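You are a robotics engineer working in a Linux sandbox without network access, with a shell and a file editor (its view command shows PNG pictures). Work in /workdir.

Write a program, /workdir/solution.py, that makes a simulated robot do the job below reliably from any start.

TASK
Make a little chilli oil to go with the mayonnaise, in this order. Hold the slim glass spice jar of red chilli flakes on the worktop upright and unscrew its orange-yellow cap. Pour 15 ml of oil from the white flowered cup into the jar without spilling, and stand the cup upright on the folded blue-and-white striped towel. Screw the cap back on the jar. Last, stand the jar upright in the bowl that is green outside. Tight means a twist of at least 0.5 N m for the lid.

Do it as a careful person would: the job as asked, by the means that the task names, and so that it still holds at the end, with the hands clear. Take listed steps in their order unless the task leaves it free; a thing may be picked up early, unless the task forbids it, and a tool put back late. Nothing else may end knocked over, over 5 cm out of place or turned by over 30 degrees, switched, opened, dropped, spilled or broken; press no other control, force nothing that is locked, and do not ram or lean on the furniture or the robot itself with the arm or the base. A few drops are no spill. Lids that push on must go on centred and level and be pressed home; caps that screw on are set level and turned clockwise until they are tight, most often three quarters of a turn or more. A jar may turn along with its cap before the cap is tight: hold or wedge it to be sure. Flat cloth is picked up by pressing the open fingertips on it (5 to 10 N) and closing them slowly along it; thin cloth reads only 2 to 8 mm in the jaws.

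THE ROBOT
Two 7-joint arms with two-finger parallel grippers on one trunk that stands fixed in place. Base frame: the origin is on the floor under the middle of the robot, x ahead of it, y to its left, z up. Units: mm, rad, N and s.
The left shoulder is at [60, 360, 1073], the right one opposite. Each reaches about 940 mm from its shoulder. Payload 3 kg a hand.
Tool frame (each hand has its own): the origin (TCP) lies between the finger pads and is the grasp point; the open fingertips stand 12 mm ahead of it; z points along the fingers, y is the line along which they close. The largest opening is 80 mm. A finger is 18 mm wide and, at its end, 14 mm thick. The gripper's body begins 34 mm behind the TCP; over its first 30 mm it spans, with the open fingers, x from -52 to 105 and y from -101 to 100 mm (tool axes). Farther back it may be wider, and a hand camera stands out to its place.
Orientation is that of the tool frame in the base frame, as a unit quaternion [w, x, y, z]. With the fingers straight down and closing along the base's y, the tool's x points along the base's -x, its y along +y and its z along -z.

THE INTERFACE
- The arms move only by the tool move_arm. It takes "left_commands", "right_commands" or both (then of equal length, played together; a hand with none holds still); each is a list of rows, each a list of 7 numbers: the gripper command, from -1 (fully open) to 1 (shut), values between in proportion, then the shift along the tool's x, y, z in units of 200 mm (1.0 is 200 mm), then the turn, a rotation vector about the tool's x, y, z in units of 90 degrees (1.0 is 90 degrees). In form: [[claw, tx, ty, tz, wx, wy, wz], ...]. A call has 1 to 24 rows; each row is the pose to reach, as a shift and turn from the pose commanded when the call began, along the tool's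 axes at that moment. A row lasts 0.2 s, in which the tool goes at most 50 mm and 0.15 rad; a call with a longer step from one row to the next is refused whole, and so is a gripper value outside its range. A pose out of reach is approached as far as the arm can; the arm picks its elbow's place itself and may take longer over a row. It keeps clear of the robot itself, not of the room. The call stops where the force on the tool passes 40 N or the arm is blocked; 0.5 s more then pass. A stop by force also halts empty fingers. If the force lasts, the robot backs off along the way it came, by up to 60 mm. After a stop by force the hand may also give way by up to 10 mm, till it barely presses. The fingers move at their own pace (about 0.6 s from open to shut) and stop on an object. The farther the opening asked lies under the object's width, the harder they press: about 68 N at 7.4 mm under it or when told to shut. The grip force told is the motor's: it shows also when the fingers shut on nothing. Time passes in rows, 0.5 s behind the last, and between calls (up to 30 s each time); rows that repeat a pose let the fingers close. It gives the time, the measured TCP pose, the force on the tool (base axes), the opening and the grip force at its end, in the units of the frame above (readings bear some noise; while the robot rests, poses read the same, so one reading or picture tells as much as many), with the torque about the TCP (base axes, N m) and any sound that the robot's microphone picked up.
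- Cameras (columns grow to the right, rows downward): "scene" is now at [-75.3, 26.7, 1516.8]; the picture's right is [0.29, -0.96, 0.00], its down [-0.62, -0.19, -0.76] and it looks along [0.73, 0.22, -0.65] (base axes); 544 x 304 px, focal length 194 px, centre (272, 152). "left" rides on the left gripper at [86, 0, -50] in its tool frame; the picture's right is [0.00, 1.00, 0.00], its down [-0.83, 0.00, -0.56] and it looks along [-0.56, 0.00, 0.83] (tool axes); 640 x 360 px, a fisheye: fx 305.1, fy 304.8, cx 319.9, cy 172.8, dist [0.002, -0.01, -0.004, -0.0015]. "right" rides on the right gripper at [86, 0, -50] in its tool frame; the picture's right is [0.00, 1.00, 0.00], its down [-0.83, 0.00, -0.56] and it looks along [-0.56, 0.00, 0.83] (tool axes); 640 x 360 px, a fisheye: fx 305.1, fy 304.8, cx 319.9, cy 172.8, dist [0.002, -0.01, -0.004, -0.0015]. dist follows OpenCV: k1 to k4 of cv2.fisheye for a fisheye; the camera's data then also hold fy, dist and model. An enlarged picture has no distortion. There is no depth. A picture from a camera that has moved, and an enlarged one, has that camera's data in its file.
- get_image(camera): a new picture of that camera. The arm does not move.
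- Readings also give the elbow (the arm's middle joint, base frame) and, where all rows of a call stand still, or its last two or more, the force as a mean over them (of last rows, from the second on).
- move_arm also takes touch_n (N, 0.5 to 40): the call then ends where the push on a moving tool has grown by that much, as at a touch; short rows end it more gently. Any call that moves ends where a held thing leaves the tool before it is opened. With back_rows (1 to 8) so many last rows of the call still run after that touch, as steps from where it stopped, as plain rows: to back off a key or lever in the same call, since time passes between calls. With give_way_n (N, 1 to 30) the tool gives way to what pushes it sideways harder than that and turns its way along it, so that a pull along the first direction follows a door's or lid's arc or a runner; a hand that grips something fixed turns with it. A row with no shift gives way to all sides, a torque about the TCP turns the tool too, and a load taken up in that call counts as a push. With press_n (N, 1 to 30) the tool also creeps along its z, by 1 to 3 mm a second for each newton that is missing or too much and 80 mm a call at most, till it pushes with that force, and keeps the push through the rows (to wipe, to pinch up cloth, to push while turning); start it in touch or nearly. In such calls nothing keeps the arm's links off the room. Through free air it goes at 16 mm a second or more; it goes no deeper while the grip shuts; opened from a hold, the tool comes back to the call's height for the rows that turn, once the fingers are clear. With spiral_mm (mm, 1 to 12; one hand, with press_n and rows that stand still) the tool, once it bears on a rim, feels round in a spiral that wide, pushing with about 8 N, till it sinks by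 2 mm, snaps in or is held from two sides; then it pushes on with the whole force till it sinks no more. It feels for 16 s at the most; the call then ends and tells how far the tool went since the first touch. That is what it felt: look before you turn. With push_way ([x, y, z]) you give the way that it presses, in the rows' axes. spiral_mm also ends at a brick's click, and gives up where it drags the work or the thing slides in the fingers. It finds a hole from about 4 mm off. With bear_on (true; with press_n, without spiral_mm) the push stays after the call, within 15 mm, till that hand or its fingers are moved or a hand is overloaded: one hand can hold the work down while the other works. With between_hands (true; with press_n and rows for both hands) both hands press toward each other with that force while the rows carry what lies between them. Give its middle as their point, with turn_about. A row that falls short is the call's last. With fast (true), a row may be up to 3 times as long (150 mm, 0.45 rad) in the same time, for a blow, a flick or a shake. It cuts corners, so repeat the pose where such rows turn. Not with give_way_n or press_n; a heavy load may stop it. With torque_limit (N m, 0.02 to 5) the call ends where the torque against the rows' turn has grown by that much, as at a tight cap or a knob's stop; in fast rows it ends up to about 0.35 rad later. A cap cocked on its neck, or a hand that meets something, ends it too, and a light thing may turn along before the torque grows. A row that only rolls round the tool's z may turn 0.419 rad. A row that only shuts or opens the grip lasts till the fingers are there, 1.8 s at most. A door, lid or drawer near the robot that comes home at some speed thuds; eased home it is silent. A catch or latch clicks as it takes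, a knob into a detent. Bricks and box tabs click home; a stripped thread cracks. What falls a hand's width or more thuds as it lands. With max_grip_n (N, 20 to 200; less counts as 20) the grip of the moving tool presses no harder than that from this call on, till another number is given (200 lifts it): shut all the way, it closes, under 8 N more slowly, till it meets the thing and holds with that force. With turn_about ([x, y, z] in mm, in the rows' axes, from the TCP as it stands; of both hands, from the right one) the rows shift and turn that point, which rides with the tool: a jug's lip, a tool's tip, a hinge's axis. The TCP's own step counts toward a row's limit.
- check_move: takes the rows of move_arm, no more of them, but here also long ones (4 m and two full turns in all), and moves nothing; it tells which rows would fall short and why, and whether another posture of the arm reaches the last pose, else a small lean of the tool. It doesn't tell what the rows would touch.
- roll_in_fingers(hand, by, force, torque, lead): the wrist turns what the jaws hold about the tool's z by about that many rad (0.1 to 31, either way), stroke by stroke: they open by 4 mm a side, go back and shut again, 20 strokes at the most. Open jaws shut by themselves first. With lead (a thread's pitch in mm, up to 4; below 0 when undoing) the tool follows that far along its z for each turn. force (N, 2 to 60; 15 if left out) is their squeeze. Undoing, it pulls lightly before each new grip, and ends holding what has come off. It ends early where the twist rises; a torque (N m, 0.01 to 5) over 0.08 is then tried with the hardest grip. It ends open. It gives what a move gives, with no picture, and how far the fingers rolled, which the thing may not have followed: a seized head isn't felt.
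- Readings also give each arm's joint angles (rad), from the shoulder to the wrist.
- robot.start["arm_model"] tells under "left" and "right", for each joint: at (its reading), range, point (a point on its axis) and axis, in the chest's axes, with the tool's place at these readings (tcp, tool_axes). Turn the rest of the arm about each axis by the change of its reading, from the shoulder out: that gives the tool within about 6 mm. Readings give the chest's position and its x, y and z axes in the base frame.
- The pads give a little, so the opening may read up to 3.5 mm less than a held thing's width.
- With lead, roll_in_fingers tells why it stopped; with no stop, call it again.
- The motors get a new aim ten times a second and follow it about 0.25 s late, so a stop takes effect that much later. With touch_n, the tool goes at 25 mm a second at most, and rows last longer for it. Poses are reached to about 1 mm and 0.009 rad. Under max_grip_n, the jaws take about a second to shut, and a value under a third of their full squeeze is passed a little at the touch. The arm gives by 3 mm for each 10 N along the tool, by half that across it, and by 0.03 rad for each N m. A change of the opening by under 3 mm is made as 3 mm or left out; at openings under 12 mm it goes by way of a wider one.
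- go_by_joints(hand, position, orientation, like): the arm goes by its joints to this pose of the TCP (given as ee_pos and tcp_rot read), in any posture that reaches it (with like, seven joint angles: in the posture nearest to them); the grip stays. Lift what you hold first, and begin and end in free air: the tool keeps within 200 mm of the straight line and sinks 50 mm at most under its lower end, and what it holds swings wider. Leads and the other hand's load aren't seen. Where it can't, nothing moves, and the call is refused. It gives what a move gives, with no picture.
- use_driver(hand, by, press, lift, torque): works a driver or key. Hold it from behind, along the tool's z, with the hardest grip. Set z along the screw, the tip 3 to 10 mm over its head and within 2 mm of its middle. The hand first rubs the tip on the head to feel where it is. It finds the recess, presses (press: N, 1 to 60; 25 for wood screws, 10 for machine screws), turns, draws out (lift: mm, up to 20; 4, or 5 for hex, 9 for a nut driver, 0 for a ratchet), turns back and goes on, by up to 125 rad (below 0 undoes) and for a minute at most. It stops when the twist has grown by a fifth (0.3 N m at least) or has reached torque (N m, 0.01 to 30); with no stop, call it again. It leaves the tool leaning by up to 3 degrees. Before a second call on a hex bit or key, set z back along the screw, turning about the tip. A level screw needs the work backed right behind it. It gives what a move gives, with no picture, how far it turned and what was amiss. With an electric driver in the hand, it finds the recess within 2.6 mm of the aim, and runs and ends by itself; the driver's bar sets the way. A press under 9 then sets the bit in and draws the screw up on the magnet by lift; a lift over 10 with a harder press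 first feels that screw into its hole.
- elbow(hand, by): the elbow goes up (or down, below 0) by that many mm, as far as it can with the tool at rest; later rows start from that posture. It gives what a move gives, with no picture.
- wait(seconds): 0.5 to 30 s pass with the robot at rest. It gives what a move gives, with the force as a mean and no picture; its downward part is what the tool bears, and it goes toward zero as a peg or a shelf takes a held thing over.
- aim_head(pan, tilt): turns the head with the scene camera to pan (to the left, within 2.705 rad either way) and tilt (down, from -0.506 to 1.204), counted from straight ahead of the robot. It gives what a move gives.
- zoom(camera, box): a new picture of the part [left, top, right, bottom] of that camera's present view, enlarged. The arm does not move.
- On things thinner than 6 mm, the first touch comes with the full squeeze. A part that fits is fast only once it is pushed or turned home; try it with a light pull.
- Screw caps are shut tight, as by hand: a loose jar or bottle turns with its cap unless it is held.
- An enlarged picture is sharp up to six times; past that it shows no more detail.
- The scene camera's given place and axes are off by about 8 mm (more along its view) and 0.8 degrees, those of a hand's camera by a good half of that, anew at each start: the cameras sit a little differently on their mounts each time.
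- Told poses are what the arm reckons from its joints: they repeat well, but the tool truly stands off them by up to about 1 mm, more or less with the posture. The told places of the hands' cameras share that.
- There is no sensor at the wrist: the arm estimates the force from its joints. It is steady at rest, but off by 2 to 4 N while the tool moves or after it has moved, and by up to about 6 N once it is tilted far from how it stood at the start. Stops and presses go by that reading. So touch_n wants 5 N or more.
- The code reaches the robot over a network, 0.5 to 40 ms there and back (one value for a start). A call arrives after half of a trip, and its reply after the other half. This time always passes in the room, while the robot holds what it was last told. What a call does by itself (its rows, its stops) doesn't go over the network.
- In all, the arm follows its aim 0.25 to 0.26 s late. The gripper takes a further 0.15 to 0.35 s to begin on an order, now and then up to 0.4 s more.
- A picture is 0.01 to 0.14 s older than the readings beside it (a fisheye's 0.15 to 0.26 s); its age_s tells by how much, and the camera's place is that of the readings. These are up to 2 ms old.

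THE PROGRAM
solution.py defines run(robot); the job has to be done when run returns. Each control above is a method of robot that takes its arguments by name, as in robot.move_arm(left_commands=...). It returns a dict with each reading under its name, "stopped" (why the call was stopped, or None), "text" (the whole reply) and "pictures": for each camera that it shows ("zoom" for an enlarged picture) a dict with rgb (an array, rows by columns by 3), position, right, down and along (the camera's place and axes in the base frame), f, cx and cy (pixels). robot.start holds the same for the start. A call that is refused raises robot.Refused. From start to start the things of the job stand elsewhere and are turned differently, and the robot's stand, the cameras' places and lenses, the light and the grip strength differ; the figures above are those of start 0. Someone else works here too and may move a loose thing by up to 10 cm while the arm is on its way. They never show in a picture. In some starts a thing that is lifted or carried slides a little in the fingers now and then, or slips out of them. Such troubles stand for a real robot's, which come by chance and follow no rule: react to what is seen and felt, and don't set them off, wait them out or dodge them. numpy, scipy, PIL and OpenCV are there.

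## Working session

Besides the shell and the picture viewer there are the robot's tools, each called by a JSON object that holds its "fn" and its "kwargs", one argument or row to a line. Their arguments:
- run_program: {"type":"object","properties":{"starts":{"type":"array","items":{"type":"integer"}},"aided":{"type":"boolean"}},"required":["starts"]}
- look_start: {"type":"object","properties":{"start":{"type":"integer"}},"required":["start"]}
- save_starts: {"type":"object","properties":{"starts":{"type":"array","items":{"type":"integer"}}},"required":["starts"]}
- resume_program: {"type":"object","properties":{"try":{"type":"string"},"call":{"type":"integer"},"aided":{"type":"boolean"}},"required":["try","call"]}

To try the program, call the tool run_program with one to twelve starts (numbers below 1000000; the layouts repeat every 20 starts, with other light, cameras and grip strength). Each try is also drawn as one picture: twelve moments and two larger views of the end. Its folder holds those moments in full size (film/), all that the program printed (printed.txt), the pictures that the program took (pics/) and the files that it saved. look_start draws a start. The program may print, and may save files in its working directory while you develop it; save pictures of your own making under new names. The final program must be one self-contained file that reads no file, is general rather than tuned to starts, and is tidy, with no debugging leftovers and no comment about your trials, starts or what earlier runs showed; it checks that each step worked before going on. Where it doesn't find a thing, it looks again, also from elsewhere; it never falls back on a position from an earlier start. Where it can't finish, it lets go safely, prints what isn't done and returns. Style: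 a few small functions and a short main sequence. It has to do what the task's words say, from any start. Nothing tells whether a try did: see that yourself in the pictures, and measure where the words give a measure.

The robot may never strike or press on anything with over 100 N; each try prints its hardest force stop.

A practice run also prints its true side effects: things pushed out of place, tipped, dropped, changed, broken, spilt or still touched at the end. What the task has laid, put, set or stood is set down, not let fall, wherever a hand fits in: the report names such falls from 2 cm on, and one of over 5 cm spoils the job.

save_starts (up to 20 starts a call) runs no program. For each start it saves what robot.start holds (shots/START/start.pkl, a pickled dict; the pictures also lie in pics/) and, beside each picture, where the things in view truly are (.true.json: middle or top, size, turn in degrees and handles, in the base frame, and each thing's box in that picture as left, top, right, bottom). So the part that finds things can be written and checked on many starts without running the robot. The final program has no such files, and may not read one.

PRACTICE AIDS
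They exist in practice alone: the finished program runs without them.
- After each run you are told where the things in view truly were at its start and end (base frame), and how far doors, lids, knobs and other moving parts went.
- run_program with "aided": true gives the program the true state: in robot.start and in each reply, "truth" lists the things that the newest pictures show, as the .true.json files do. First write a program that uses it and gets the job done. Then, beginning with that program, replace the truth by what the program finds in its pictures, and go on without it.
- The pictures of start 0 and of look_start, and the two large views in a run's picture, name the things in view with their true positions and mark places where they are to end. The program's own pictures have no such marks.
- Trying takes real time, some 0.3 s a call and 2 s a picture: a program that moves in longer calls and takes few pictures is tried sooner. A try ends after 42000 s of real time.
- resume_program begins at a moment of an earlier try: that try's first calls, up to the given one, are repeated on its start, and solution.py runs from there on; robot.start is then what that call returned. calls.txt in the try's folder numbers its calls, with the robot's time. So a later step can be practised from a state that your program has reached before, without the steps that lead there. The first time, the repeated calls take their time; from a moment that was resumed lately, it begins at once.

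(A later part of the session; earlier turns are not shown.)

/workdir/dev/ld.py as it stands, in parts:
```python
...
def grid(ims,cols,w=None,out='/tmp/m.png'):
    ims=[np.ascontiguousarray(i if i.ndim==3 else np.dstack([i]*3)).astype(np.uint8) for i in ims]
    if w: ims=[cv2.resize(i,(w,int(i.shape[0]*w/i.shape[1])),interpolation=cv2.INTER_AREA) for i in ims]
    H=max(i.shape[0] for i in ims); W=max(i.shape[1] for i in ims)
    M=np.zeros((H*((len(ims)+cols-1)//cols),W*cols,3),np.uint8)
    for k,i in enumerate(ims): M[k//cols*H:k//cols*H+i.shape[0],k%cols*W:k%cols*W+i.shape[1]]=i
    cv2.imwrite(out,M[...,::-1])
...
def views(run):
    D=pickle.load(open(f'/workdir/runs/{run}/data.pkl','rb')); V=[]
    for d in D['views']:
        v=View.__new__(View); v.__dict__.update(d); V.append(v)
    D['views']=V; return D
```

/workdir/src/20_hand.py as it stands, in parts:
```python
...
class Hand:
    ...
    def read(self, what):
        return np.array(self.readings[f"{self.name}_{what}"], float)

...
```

{"fn": "run_program", "kwargs": {
  "starts": [0,3,5,7,12,17],
  "aided": true
}}

```text
start 0: the program ran to its end; ended at 322 s after 236 calls; force stops 0; side effects: chilli flakes jar is still touched; chilli flakes jar/cap is still touched; picture: runs/015_start0/film.png
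truly, at the start (base frame, mm): chilli flakes jar middle [907.0, 316.0, 950.0], turned 56.0 degrees; flowered cup middle [587.0, -34.0, 943.0], turned 12.0 degrees; folded tea towel middle [704.0, 458.0, 908.0], turned 158.0 degrees; dip bowl top [692.0, -241.0, 908.0], turned -164.0 degrees; green bowl middle [692.0, -241.0, 934.0], turned -164.0 degrees
truly, at the end (base frame, mm): chilli flakes jar middle [600.0, 199.0, 951.0], turned 45.0 degrees; flowered cup middle [694.0, 464.0, 959.0], turned 30.0 degrees; folded tea towel middle [704.0, 458.0, 908.0], turned 158.0 degrees; lid middle [601.0, 197.0, 998.0], turned 31.0 degrees; kitchen scale tare button middle [984.0, 105.0, 919.0], slid to -0.0 (shut 0.0, open 2.0); green bowl middle [692.0, -241.0, 934.0], turned -164.0 degrees
truly, parts that move: kitchen scale tare button slides from 0 (shut) to 2 (open) mm: -0 at the start, -0 to -0 on the way, -0 at the end; kettle switch turns from 0 (shut) to 14 (open) degrees: 0 at the start, 0 to 0 on the way, 0 at the end; kettle lid turns from 0 (shut) to 82 (open) degrees: -0 at the start, -0 to -0 on the way, -0 at the end; top drawer slides from 0 (shut) to 475 (open) mm: 0 at the start, 0 to 0 on the way, 0 at the end
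unscrew_cap 14
 [l jar 0.2 -0.2] [l jar 0.3 -0.4] [l jar 1.1 0.8] [r jar 1.6 -1.3]  pull 3.4 -0.1
lay_cap_down 144
 [l jar 1.6 0.3] [l cap 1.4 -0.4]mouth_views 173
pour_test 174
 [l cup -0.2 0.1]  yaw 235 [587. -46. 973. 248.  44.] 73.8 [-2.4  0.1 -4. ]
  onset 62.0
  end 68.0
stand_cup_on_towel 246
put_cap_on 262
 [l cap 1.2 -0.6] [l jar 1.6 0.3]tighten_cap 288
 [l jar -1.5 0.2] [r jar 2.9 -1.0] [r jar 3.0 -0.8]FAILED Refused('row 1 steps farther than a row can; nothing moved') ['tighten_cap', 'move', 'follow', 'call', 'call', '_answer'] None

start 3: the program ran to its end; ended at 14 s after 10 calls; force stops 0; side effects: none; picture: runs/015_start3/film.png
truly, at the start (base frame, mm): chilli flakes jar middle [842.0, 12.0, 950.0], turned -79.0 degrees; flowered cup middle [587.0, -138.0, 943.0], turned -112.0 degrees; folded tea towel middle [671.0, 222.0, 908.0], turned 26.0 degrees; dip bowl top [632.0, -403.0, 908.0], turned -100.0 degrees; blender on key middle [951.0, -402.0, 1227.0], slid to -0.0 (shut 0.0, open 2.0); blender turbo key middle [945.0, -404.0, 1203.0], slid to -0.0 (shut 0.0, open 2.0); green bowl middle [632.0, -403.0, 934.0], turned -100.0 degrees; speed dial middle [982.0, -391.0, 1269.0], turned to 0.0 degrees (shut 0.0, open 160.0); stick blender middle [969.0, -396.0, 1171.0], turned -70.0 degrees; blender shaft middle [920.0, -413.0, 1000.0], turned -70.0 degrees
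truly, at the end (base frame, mm): chilli flakes jar middle [842.0, 12.0, 950.0], turned -79.0 degrees; flowered cup middle [587.0, -138.0, 943.0], turned -112.0 degrees; folded tea towel middle [671.0, 222.0, 908.0], turned 26.0 degrees; dip bowl top [632.0, -403.0, 908.0], turned -100.0 degrees; green bowl middle [632.0, -403.0, 934.0], turned -100.0 degrees
truly, parts that move: blender on key slides from 0 (shut) to 2 (open) mm: -0 at the start, -0 to -0 on the way, -0 at the end; blender turbo key slides from 0 (shut) to 2 (open) mm: -0 at the start, -0 to -0 on the way, -0 at the end; speed dial turns from 0 (shut) to 160 (open) degrees: 0 at the start, 0 to 0 on the way, 0 at the end; kitchen scale tare button slides from 0 (shut) to 2 (open) mm: -0 at the start, -0 to -0 on the way, -0 at the end
unscrew_cap 14
FAILED Trouble('there is no free place for the cup') ['unscrew_cap', 'grip_jar_and_cap', 'move_cup_aside'] None

start 5: the program ran to its end; ended at 465 s after 286 calls; force stops 0; side effects: none; picture: runs/015_start5/film.png
truly, at the start (base frame, mm): chilli flakes jar middle [753.0, 126.0, 950.0], turned -148.0 degrees; flowered cup middle [680.0, -116.0, 943.0], turned -129.0 degrees; folded tea towel middle [705.0, 342.0, 908.0], turned 130.0 degrees; dip bowl top [662.0, -327.0, 908.0], turned 99.0 degrees; lid middle [753.0, 126.0, 994.0], turned -148.0 degrees; green bowl middle [662.0, -327.0, 934.0], turned 99.0 degrees; blender turbo key middle [945.0, -354.0, 1203.0], slid to -0.0 (shut 0.0, open 2.0); stick blender middle [969.0, -346.0, 1171.0], turned -70.0 degrees; blender shaft middle [920.0, -363.0, 1000.0], turned -70.0 degrees; blending beaker middle [893.0, -372.0, 977.0], turned -90.0 degrees
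truly, at the end (base frame, mm): chilli flakes jar middle [661.0, -329.0, 958.0], turned 163.0 degrees; flowered cup middle [704.0, 351.0, 959.0], turned -8.0 degrees; folded tea towel middle [705.0, 342.0, 908.0], turned 130.0 degrees; dip bowl top [662.0, -327.0, 908.0], turned 99.0 degrees; lid middle [661.0, -329.0, 1002.0], turned -117.0 degrees; green bowl middle [662.0, -327.0, 934.0], turned 99.0 degrees
truly, parts that move: blender turbo key slides from 0 (shut) to 2 (open) mm: -0 at the start, -0 to -0 on the way, -0 at the end; kitchen scale tare button slides from 0 (shut) to 2 (open) mm: -0 at the start, -0 to -0 on the way, -0 at the end; kettle switch turns from 0 (shut) to 14 (open) degrees: 0 at the start, 0 to 0 on the way, 0 at the end; socket switch turns from -9 (shut) to 9 (open) degrees: 9 at the start, 9 to 9 on the way, 9 at the end; top drawer slides from 0 (shut) to 475 (open) mm: 0 at the start, 0 to 0 on the way, 0 at the end; second drawer slides from 0 (shut) to 475 (open) mm: 0 at the start, 0 to 0 on the way, 0 at the end; blender on key slides from 0 (shut) to 2 (open) mm: -0 at the start, -0 to -0 on the way, -0 at the end; speed dial turns from 0 (shut) to 160 (open) degrees: 0 at the start, 0 to 0 on the way, 0 at the end
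unscrew_cap 14
 [l jar -1.4 -0.4] [l jar -1.2 -0.5] [l jar 1.3 -0.2] [r jar 2.1 -0.2]  pull 4.0 -3.8
lay_cap_down 142
 [l jar -0.2 -0.8] [l cap -0.6 -0.4]mouth_views 172
pour_test 187
  staging
 [r cup -0.2 -0.8] [r cup 0.0 0.2] [l cup -0.2 -0.2]  yaw 235 [ 580. -140.  973.  220.   44.] 74.5 [-0.1  0.7  0.6]
  onset 50
  end 56.0
stand_cup_on_towel 281
put_cap_on 295
 [l cap -0.5 -0.3] [l jar -0.2 -0.3]tighten_cap 322
 [l jar -1.3 -0.2] [r jar 2.6 0.0]  screw [997.4 240.6] 0.18 False
  screw [995.1 240.1] 0.11 False
  screw [994.6 239.9] 0.29 False
  screw [992.7 259.4] -0.04 True
  snug -15.525546067157563 0.125 False
stand_jar_in_bowl 427
 [r jar 0.8 -0.0] [r bowl 1.9 -0.7] [r jar 0.7 0.2]

start 7: the program ran to its end; ended at 457 s after 298 calls; force stops 0; side effects: none; picture: runs/015_start7/film.png
truly, at the start (base frame, mm): chilli flakes jar middle [698.0, 226.0, 950.0], turned 44.0 degrees; flowered cup middle [516.0, 15.0, 943.0], turned -1.0 degrees; folded tea towel middle [488.0, 344.0, 908.0], turned -14.0 degrees; dip bowl top [488.0, -365.0, 908.0], turned -141.0 degrees; stick blender middle [819.0, -346.0, 1171.0], turned -70.0 degrees; lid middle [698.0, 226.0, 994.0], turned 44.0 degrees; blender shaft middle [770.0, -363.0, 1000.0], turned -70.0 degrees; green bowl middle [488.0, -365.0, 934.0], turned -141.0 degrees; blending beaker middle [743.0, -373.0, 977.0], turned -90.0 degrees
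truly, at the end (base frame, mm): chilli flakes jar middle [488.0, -366.0, 958.0], turned -15.0 degrees; flowered cup middle [485.0, 355.0, 959.0], turned 20.0 degrees; folded tea towel middle [488.0, 344.0, 908.0], turned -14.0 degrees; dip bowl top [488.0, -365.0, 908.0], turned -141.0 degrees; lid middle [488.0, -366.0, 1002.0], turned 65.0 degrees; green bowl middle [488.0, -365.0, 934.0], turned -141.0 degrees; blender turbo key middle [795.0, -354.0, 1203.0], slid to -0.0 (shut 0.0, open 2.0); blender on key middle [801.0, -352.0, 1227.0], slid to -0.0 (shut 0.0, open 2.0); stick blender middle [819.0, -346.0, 1171.0], turned -70.0 degrees; blender shaft middle [770.0, -363.0, 1000.0], turned -70.0 degrees; blending beaker middle [743.0, -373.0, 977.0], turned -90.0 degrees; speed dial middle [832.0, -341.0, 1269.0], turned to 0.0 degrees (shut 0.0, open 160.0)
truly, parts that move: kitchen scale tare button slides from 0 (shut) to 2 (open) mm: -0 at the start, -0 to -0 on the way, -0 at the end; socket switch turns from -9 (shut) to 9 (open) degrees: 9 at the start, 9 to 9 on the way, 9 at the end; kettle switch turns from 0 (shut) to 14 (open) degrees: 0 at the start, 0 to 0 on the way, 0 at the end; kettle lid turns from 0 (shut) to 82 (open) degrees: -0 at the start, -0 to -0 on the way, -0 at the end; top drawer slides from 0 (shut) to 475 (open) mm: 0 at the start, 0 to 0 on the way, 0 at the end; second drawer slides from 0 (shut) to 475 (open) mm: 0 at the start, 0 to 0 on the way, 0 at the end; blender turbo key slides from 0 (shut) to 2 (open) mm: -0 at the start, -0 to -0 on the way, -0 at the end; blender on key slides from 0 (shut) to 2 (open) mm: -0 at the start, -0 to -0 on the way, -0 at the end
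unscrew_cap 14
 [l cup 1.2 0.9] [l cup 0.8 1.4] [l jar 0.4 0.9] [l jar 0.1 0.7] [l jar -1.3 -0.2] [r jar 0.9 0.3]  pull 3.1 -0.8
lay_cap_down 166
 [r jar 0.9 1.0] [r cap -0.2 0.2]mouth_views 195
pour_test 209
 [l cup -1.3 0.4]  yaw 235 [421. 179. 973. 250.  44.] 73.7 [ 0.3 -1.9 -0.4]
  onset 61.5
  end 67.5
stand_cup_on_towel 276
put_cap_on 291
 [r cap -0.3 0.3] [r jar 1.1 0.7]tighten_cap 318
 [l jar -4.7 1.2] [l jar -4.3 1.2] [r jar 1.7 -0.1] [r jar 2.1 -0.5]  screw [997.2 220.4] 0.41 False
  screw [994.6 220.1] 0.35 False
  screw [995.9 220.2] 0.43 False
  screw [995.2 250.4] 0.21 True
  snug -24.533517960786867 0.10999999999999999 False
stand_jar_in_bowl 422
 [r jar 0.3 0.4] [r bowl 0.5 -0.8] [r jar 0.1 0.4]

start 12: the program ran to its end; ended at 152 s after 91 calls; force stops 0; side effects: none; picture: runs/015_start12/film.png
truly, at the start (base frame, mm): chilli flakes jar middle [775.0, 26.0, 950.0], turned 65.0 degrees; flowered cup middle [741.0, -227.0, 943.0], turned -96.0 degrees; folded tea towel middle [736.0, 216.0, 908.0], turned -126.0 degrees; dip bowl top [619.0, -419.0, 908.0], turned -56.0 degrees; lid middle [775.0, 26.0, 994.0], turned 65.0 degrees; green bowl middle [619.0, -419.0, 934.0], turned -56.0 degrees; blender on key middle [951.0, -402.0, 1227.0], slid to -0.0 (shut 0.0, open 2.0); blender turbo key middle [945.0, -404.0, 1203.0], slid to -0.0 (shut 0.0, open 2.0); stick blender middle [969.0, -396.0, 1171.0], turned -70.0 degrees; speed dial middle [982.0, -391.0, 1269.0], turned to 0.0 degrees (shut 0.0, open 160.0)
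truly, at the end (base frame, mm): chilli flakes jar middle [562.0, 38.0, 950.0], turned 66.0 degrees; flowered cup middle [741.0, -227.0, 943.0], turned -96.0 degrees; folded tea towel middle [736.0, 216.0, 908.0], turned -126.0 degrees; dip bowl top [619.0, -419.0, 908.0], turned -56.0 degrees; lid middle [561.0, 37.0, 998.0], turned 52.0 degrees; kitchen scale tare button middle [934.0, 55.0, 919.0], slid to -0.0 (shut 0.0, open 2.0)
truly, parts that move: blender on key slides from 0 (shut) to 2 (open) mm: -0 at the start, -0 to -0 on the way, -0 at the end; blender turbo key slides from 0 (shut) to 2 (open) mm: -0 at the start, -0 to -0 on the way, -0 at the end; speed dial turns from 0 (shut) to 160 (open) degrees: 0 at the start, 0 to 0 on the way, 0 at the end; kitchen scale tare button slides from 0 (shut) to 2 (open) mm: -0 at the start, -0 to -0 on the way, -0 at the end; socket switch turns from -9 (shut) to 9 (open) degrees: 9 at the start, 9 to 9 on the way, 9 at the end; kettle switch turns from 0 (shut) to 14 (open) degrees: 0 at the start, 0 to 0 on the way, 0 at the end; top drawer slides from 0 (shut) to 475 (open) mm: 0 at the start, 0 to 0 on the way, 0 at the end
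unscrew_cap 14
 [l jar 0.8 0.3] [l jar 1.1 -0.4] [l jar -0.2 -0.1] [r jar 0.8 -0.5]  pull 3.8 0.9
lay_cap_down 140
 [r jar 1.2 -0.6]FAILED Trouble('the cap slipped or met something') ['lay_cap_down', 'carry'] stopped in row 4 (right hand): the held thing left the tool; the commanded pose is now the measured one

start 17: the program ran to its end; ended at 512 s after 322 calls; force stops 0; side effects: none; picture: runs/015_start17/film.png
truly, at the start (base frame, mm): chilli flakes jar middle [586.0, 113.0, 950.0], turned 126.0 degrees; flowered cup middle [377.0, -58.0, 943.0], turned -76.0 degrees; folded tea towel middle [543.0, 339.0, 908.0], turned 78.0 degrees; dip bowl top [455.0, -329.0, 908.0], turned 97.0 degrees; lid middle [586.0, 113.0, 994.0], turned 126.0 degrees; blender on key middle [751.0, -402.0, 1227.0], slid to -0.0 (shut 0.0, open 2.0); blender turbo key middle [745.0, -404.0, 1203.0], slid to -0.0 (shut 0.0, open 2.0); speed dial middle [782.0, -391.0, 1269.0], turned to 0.0 degrees (shut 0.0, open 160.0); stick blender middle [769.0, -396.0, 1171.0], turned -70.0 degrees; green bowl middle [455.0, -329.0, 934.0], turned 97.0 degrees
truly, at the end (base frame, mm): chilli flakes jar middle [455.0, -332.0, 958.0], turned 83.0 degrees; flowered cup middle [552.0, 343.0, 959.0], turned -41.0 degrees; folded tea towel middle [543.0, 339.0, 908.0], turned 78.0 degrees; lid middle [455.0, -332.0, 1002.0], turned -97.0 degrees; green bowl middle [455.0, -329.0, 934.0], turned 97.0 degrees; blender turbo key middle [745.0, -404.0, 1203.0], slid to -0.0 (shut 0.0, open 2.0); blender on key middle [751.0, -402.0, 1227.0], slid to -0.0 (shut 0.0, open 2.0); stick blender middle [769.0, -396.0, 1171.0], turned -70.0 degrees; blender shaft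 middle [720.0, -413.0, 1000.0], turned -70.0 degrees; speed dial middle [782.0, -391.0, 1269.0], turned to 0.0 degrees (shut 0.0, open 160.0); blending beaker middle [693.0, -422.0, 977.0], turned -90.0 degrees
truly, parts that move: blender on key slides from 0 (shut) to 2 (open) mm: -0 at the start, -0 to -0 on the way, -0 at the end; blender turbo key slides from 0 (shut) to 2 (open) mm: -0 at the start, -0 to -0 on the way, -0 at the end; speed dial turns from 0 (shut) to 160 (open) degrees: 0 at the start, 0 to 0 on the way, 0 at the end; kitchen scale tare button slides from 0 (shut) to 2 (open) mm: -0 at the start, -0 to -0 on the way, -0 at the end; socket switch turns from -9 (shut) to 9 (open) degrees: 9 at the start, 9 to 9 on the way, 9 at the end; kettle lid turns from 0 (shut) to 82 (open) degrees: -0 at the start, -0 to -0 on the way, -0 at the end; kettle switch turns from 0 (shut) to 14 (open) degrees: 0 at the start, 0 to 0 on the way, 0 at the end; top drawer slides from 0 (shut) to 475 (open) mm: 0 at the start, 0 to 0 on the way, 0 at the end
unscrew_cap 14
 [l jar 0.9 0.3] [l jar 0.9 0.5] [l jar 0.7 0.5] [l jar -1.2 0.7] [r jar -0.8 -0.5]  pull 0.8 -1.3
  pull 1.1 -0.8
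  pull 0.4 -2.8
  pull 0.2 -3.4
  pull 1.4 -2.1
  pull 2.6 -3.5
  pull 3.0 -0.5
lay_cap_down 217
 [r jar 0.4 -1.3] [r cap 0.3 -0.5]mouth_views 246
pour_test 260
 [l cup 0.0 -0.2] [l cup 0.0 -0.1]  yaw 235 [365. -59. 973. 200.  44.] 74.5 [ 0.2 -5.2 -0.6]
  onset 63.0
  end 69.0
stand_cup_on_towel 334
put_cap_on 349
 [r cap 0.1 -0.4] [r jar 0.6 -1.4]tighten_cap 376
 [l jar -1.5 0.5] [r jar 1.3 -1.2]  screw [996. 220.] 0.02 False
  screw [997.8 219.8] 0.16 False
  screw [996.1 220. ] 0.15 False
  screw [995.9 241.7] -0.11 True
  snug -15.324437042367947 0.18 False
stand_jar_in_bowl 477
 [r jar -0.3 -1.0] [r bowl -0.1 -2.8] [r jar -0.2 -0.5]
```

```bash
cd /workdir && cat > /tmp/a.py <<'E'
exec(open('dev/ld.py').read())
ims=[]
for s in (0,5,7,17):
    D=views(f'015_start{s}'); Z=[v for v in D['views'] if hasattr(v,'tag')]
    P=[v for v in Z if v.tag=='pour']
    ims+=[Z[1].rgb,P[-17].rgb,P[-8].rgb,P[-1].rgb,Z[-1].rgb]
grid(ims,5,384)
E
python3 /tmp/a.py
```

```text
(no output)
```

View /tmp/m.png

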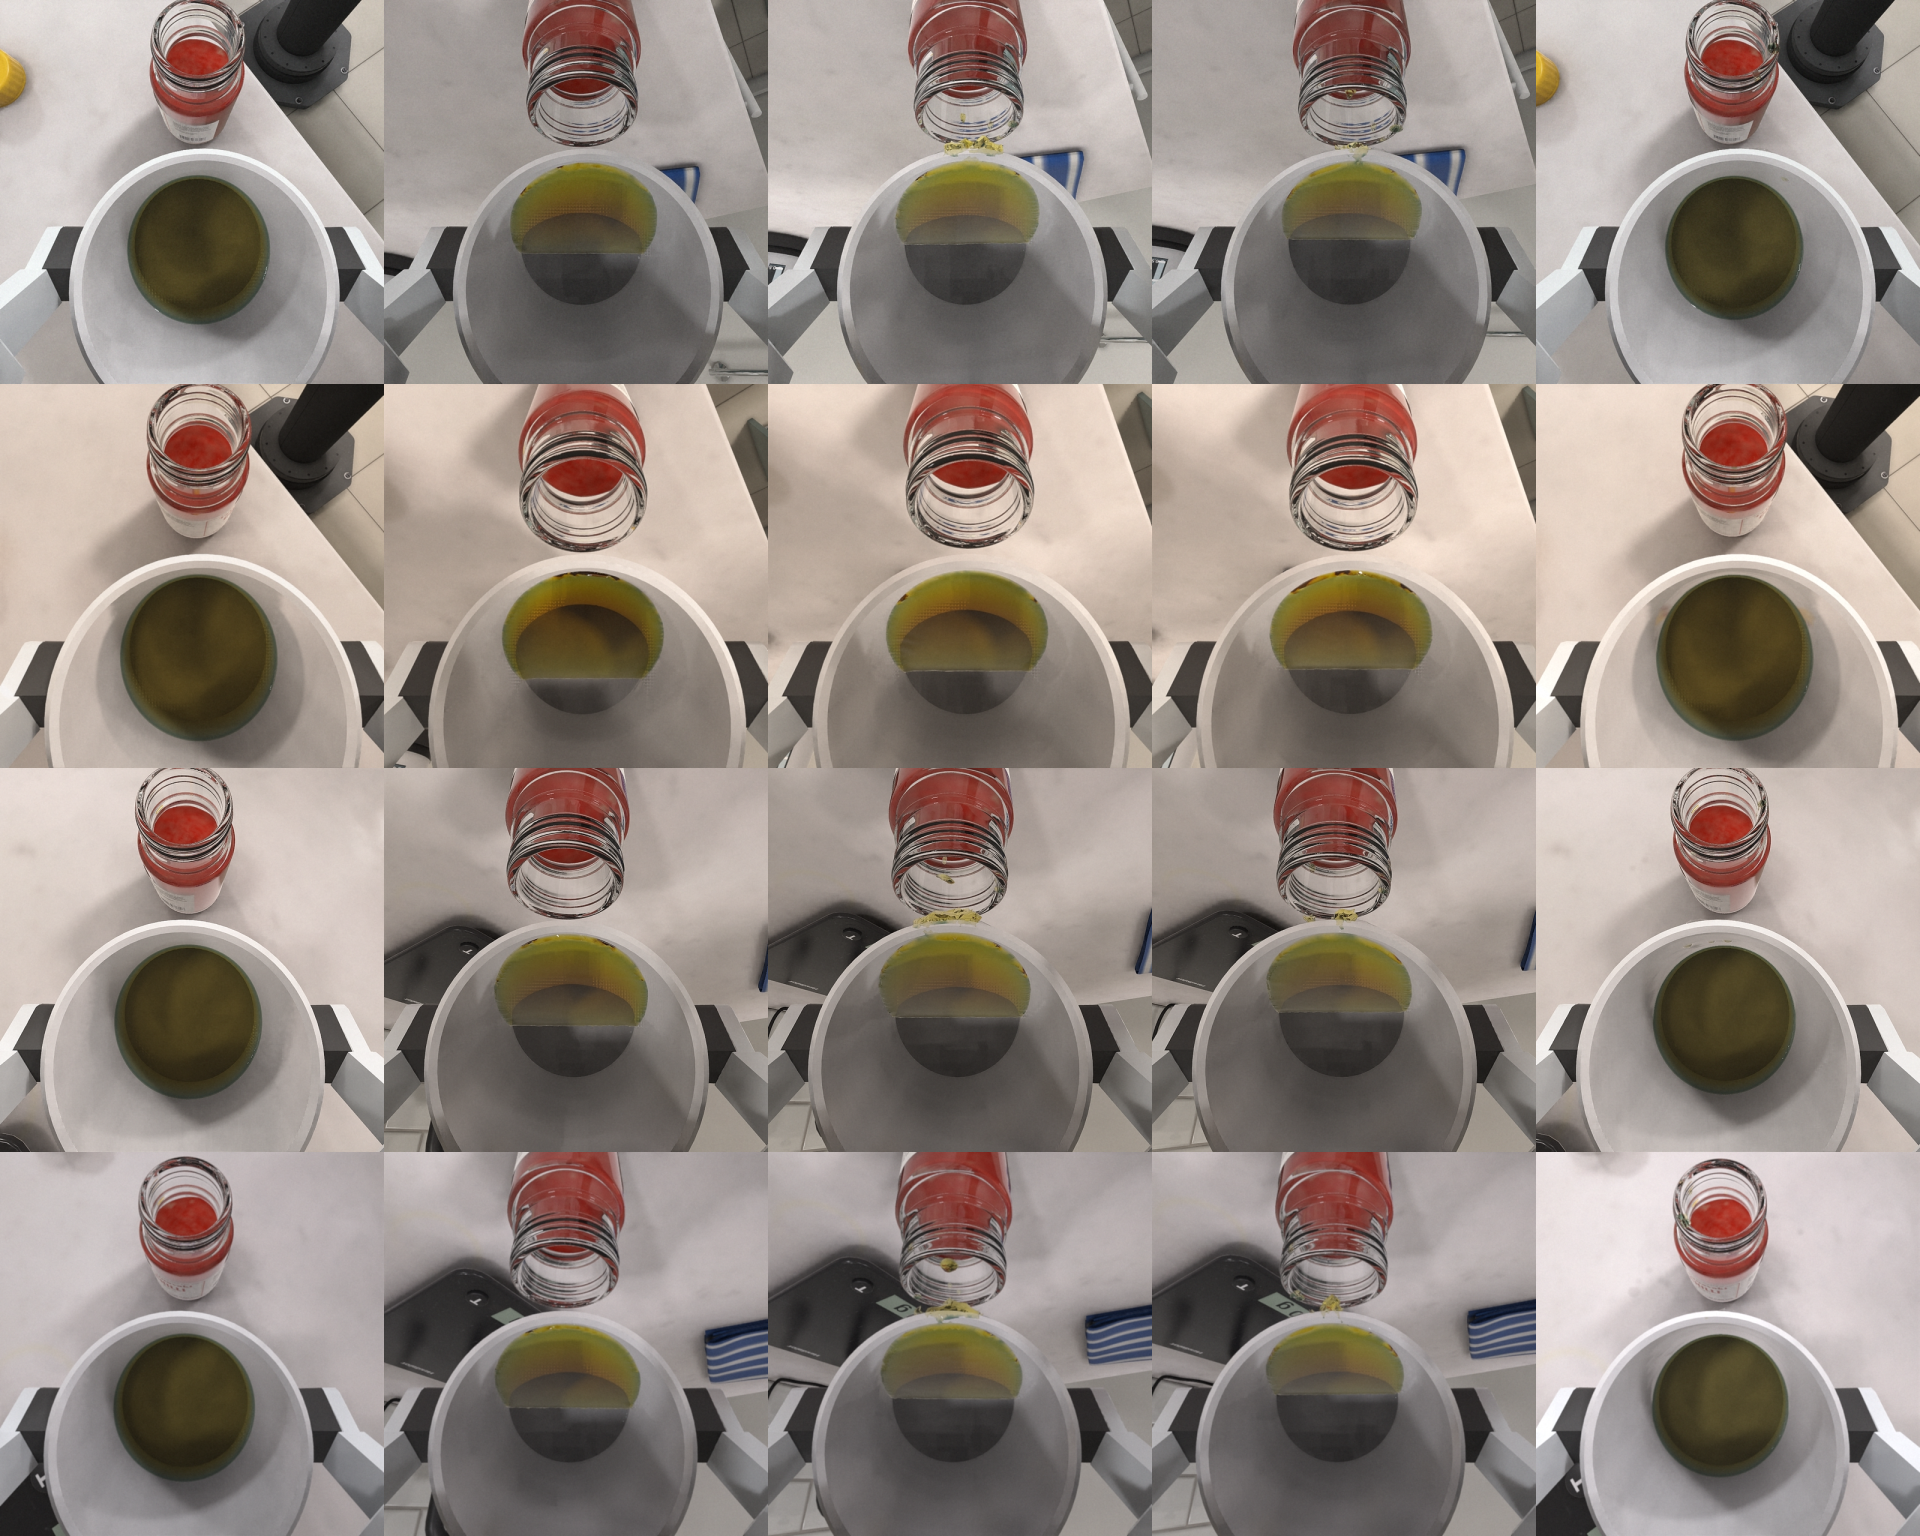

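```bash
cd /workdir; wc -l src/*.py dev/*.py; cat src/10_core.py
```

```text
  150 src/10_core.py
  124 src/15_find.py
  142 src/20_hand.py
   83 src/30_kitchen.py
   91 src/40_handling.py
  168 src/50_cap.py
   62 src/60_pour.py
   93 dev/base.py
   29 dev/hooks.py
   32 dev/kin.py
   40 dev/ld.py
   14 dev/mont.py
   18 dev/t_bowl.py
   15 dev/t_col.py
   34 dev/t_collect.py
   11 dev/t_find.py
   36 dev/t_handle.py
   39 dev/t_main.py
   29 dev/t_pads.py
   17 dev/t_reach.py
   21 dev/t_scale.py
   25 dev/t_survey.py
   16 dev/t_torque.py
 1289 total
"""Chilli oil: open the spice jar, pour 15 ml of oil into it, shut it and stand it in the bowl.

Lengths are in mm, angles in degrees. A hand's attitude is given by its yaw (the bearing of its
camera side) and its lean about the closing line: 0 is straight down, positive lifts the camera.
"""
from functools import cached_property

import cv2
import numpy as np
from scipy import ndimage
from scipy.optimize import least_squares
from scipy.spatial.transform import Rotation

TOP = 900.0                             # height of the worktop
JAR_HEIGHT, JAR_RADIUS, NECK_RADIUS = 100.0, 21.5, 16.3
CAP_HEIGHT, CAP_RADIUS, CAP_SEAT = 18.0, 19.5, 85.0
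CUP_HEIGHT, CUP_RADIUS, CUP_BORE = 85.0, 37.3, 33.6
BOWL_HEIGHT, BOWL_RADIUS, BOWL_FLOOR = 68.0, 74.0, 8.0
TOWEL_HEIGHT, TOWEL_SIDE = 17.0, 160.0
UP = np.array([0.0, 0.0, 1.0])

# Ranges of hue, saturation and value, with the worktop as white.
COLOURS = {
    "yellow": ((38, 56), (0.5, 1), (0.6, 9)),
    "red": ((-15, 18), (0.45, 1), (0.15, 9)),
    "olive": ((35, 75), (0.3, 1), (0.1, 0.55)),
    "green": ((62, 160), (0.08, 1), (0.15, 9)),
    "cream": ((25, 75), (0.05, 0.3), (0.6, 9)),
    "blue": ((208, 232), (0.3, 1), (0.25, 9)),
    "pale": ((-40, 320), (0, 0.2), (0.55, 9)),
}


class Trouble(Exception):
    """A step could not be done."""


# ---------------------------------------------------------------- geometry

def heading(angle):
    angle = np.radians(angle)
    return np.stack([np.cos(angle), np.sin(angle), np.zeros_like(angle)], -1)


def bearing(v):
    return np.degrees(np.arctan2(v[1], v[0]))


def wrap(angle):
    return (angle + 180) % 360 - 180


def unit(v):
    return v / np.linalg.norm(v, axis=-1, keepdims=True)


def at(place, z):
    return np.array([place[0], place[1], z], float)


def apart(a, b):
    return np.linalg.norm(np.subtract(a, b)[..., :2], axis=-1)


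def attitude(yaw, lean):
    c, s = np.cos(np.radians(lean)), np.sin(np.radians(lean))
    x, z = c * heading(yaw) + s * UP, s * heading(yaw) - c * UP
    return np.column_stack([x, np.cross(z, x), z])


def ring(radius, z=0.0, n=60):
    return radius * heading(np.arange(n) * 360 / n) + z * UP


def lattice(*spans):
    return np.stack(np.meshgrid(*spans, indexing="ij"), -1).reshape(-1, 3).astype(float)


# ---------------------------------------------------------------- pictures

class View:
    """A picture with its camera's true place."""

    def __init__(self, picture, shift=0.0):
        self.rgb = picture["rgb"]
        self.origin = np.asarray(picture["position"]) + shift
        self.axes = np.column_stack([picture[k] for k in ("right", "down", "along")])
        self.focal = np.array([picture["f"], picture.get("fy", picture["f"])])
        self.centre = np.array([picture["cx"], picture["cy"]])
        self.dist = picture["dist"] if picture.get("model") == "fisheye" else None
        self.size = np.array(self.rgb.shape[1::-1])

    def stretch(self, angle):
        return 1 + sum(k * angle ** (2 * i + 2) for i, k in enumerate(self.dist))

    def pixels(self, points):
        v = (np.asarray(points) - self.origin) @ self.axes
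        if self.dist is None:
            return self.centre + self.focal * v[..., :2] / np.maximum(v[..., 2:], 1e-3)
        r = np.maximum(np.linalg.norm(v[..., :2], axis=-1, keepdims=True), 1e-9)
        angle = np.minimum(np.arctan2(r, v[..., 2:]), 1.3)
        return self.centre + self.focal * v[..., :2] / r * angle * self.stretch(angle)

    def rays(self, pixels):
        v = (np.asarray(pixels) - self.centre) / self.focal
        r = np.maximum(np.linalg.norm(v, axis=-1, keepdims=True), 1e-9)
        angle = np.arctan(r) if self.dist is None else r / self.stretch(r / self.stretch(r))
        return np.concatenate([v / r * np.sin(angle), np.cos(angle)], -1) @ self.axes.T

    def on_level(self, pixels, z):
        rays = self.rays(pixels)
        return self.origin + rays * (z - self.origin[2]) / np.minimum(rays[..., 2:], -1e-3)

    def sample(self, image, points):
        """The image's values where these points show; 0 outside the picture."""
        return ndimage.map_coordinates(image * 1.0, np.moveaxis(self.pixels(points), -1, 0)[::-1], order=1)

    @cached_property
    def hsv(self):
        rgb = cv2.GaussianBlur(self.rgb.astype(np.float32), (0, 0), 0.7)
        pale = rgb[(rgb.min(2) > 0.7 * rgb.max(2)) & (rgb.min(2) > 50)]
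        white = np.percentile(pale if len(pale) else rgb + 1, 70, axis=0).astype(np.float32)
        hsv = cv2.cvtColor(rgb / white, cv2.COLOR_RGB2HSV)
        hsv[..., 0] = (hsv[..., 0] + 40) % 360 - 40
        return hsv

    def mask(self, colour):
        low, high = np.transpose(COLOURS[colour])
        return ((self.hsv >= low) & (self.hsv <= high)).all(-1)

    @cached_property
    def edges(self):
        """Each pixel's edge as a complex number: twice its direction, and up to 1 in size."""
        shade = np.log(self.rgb.mean(2) + 20)
        slope = sum(part * ndimage.gaussian_filter(shade, 0.9, order) for part, order in ((1, (1, 0)), (-1j, (0, 1))))
        return slope ** 2 / (abs(slope) ** 2 + 0.012 ** 2)

    def follows(self, curves):
        """How well the picture's edges run along each point of these curves, from -1 to 1."""
        way = np.gradient(self.pixels(curves) @ [1, 1j], axis=-1)
        return (self.sample(self.edges, curves) * np.exp(-2j * np.angle(way))).real


def blobs(mask, least):
    """The pixels of each patch of a mask, the largest first."""
    labels, _ = ndimage.label(mask, np.ones((3, 3)))
    sizes = np.bincount(labels.ravel())
    return [np.argwhere(labels == k)[:, ::-1] for k in np.argsort(-sizes) if k and sizes[k] >= least]
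```

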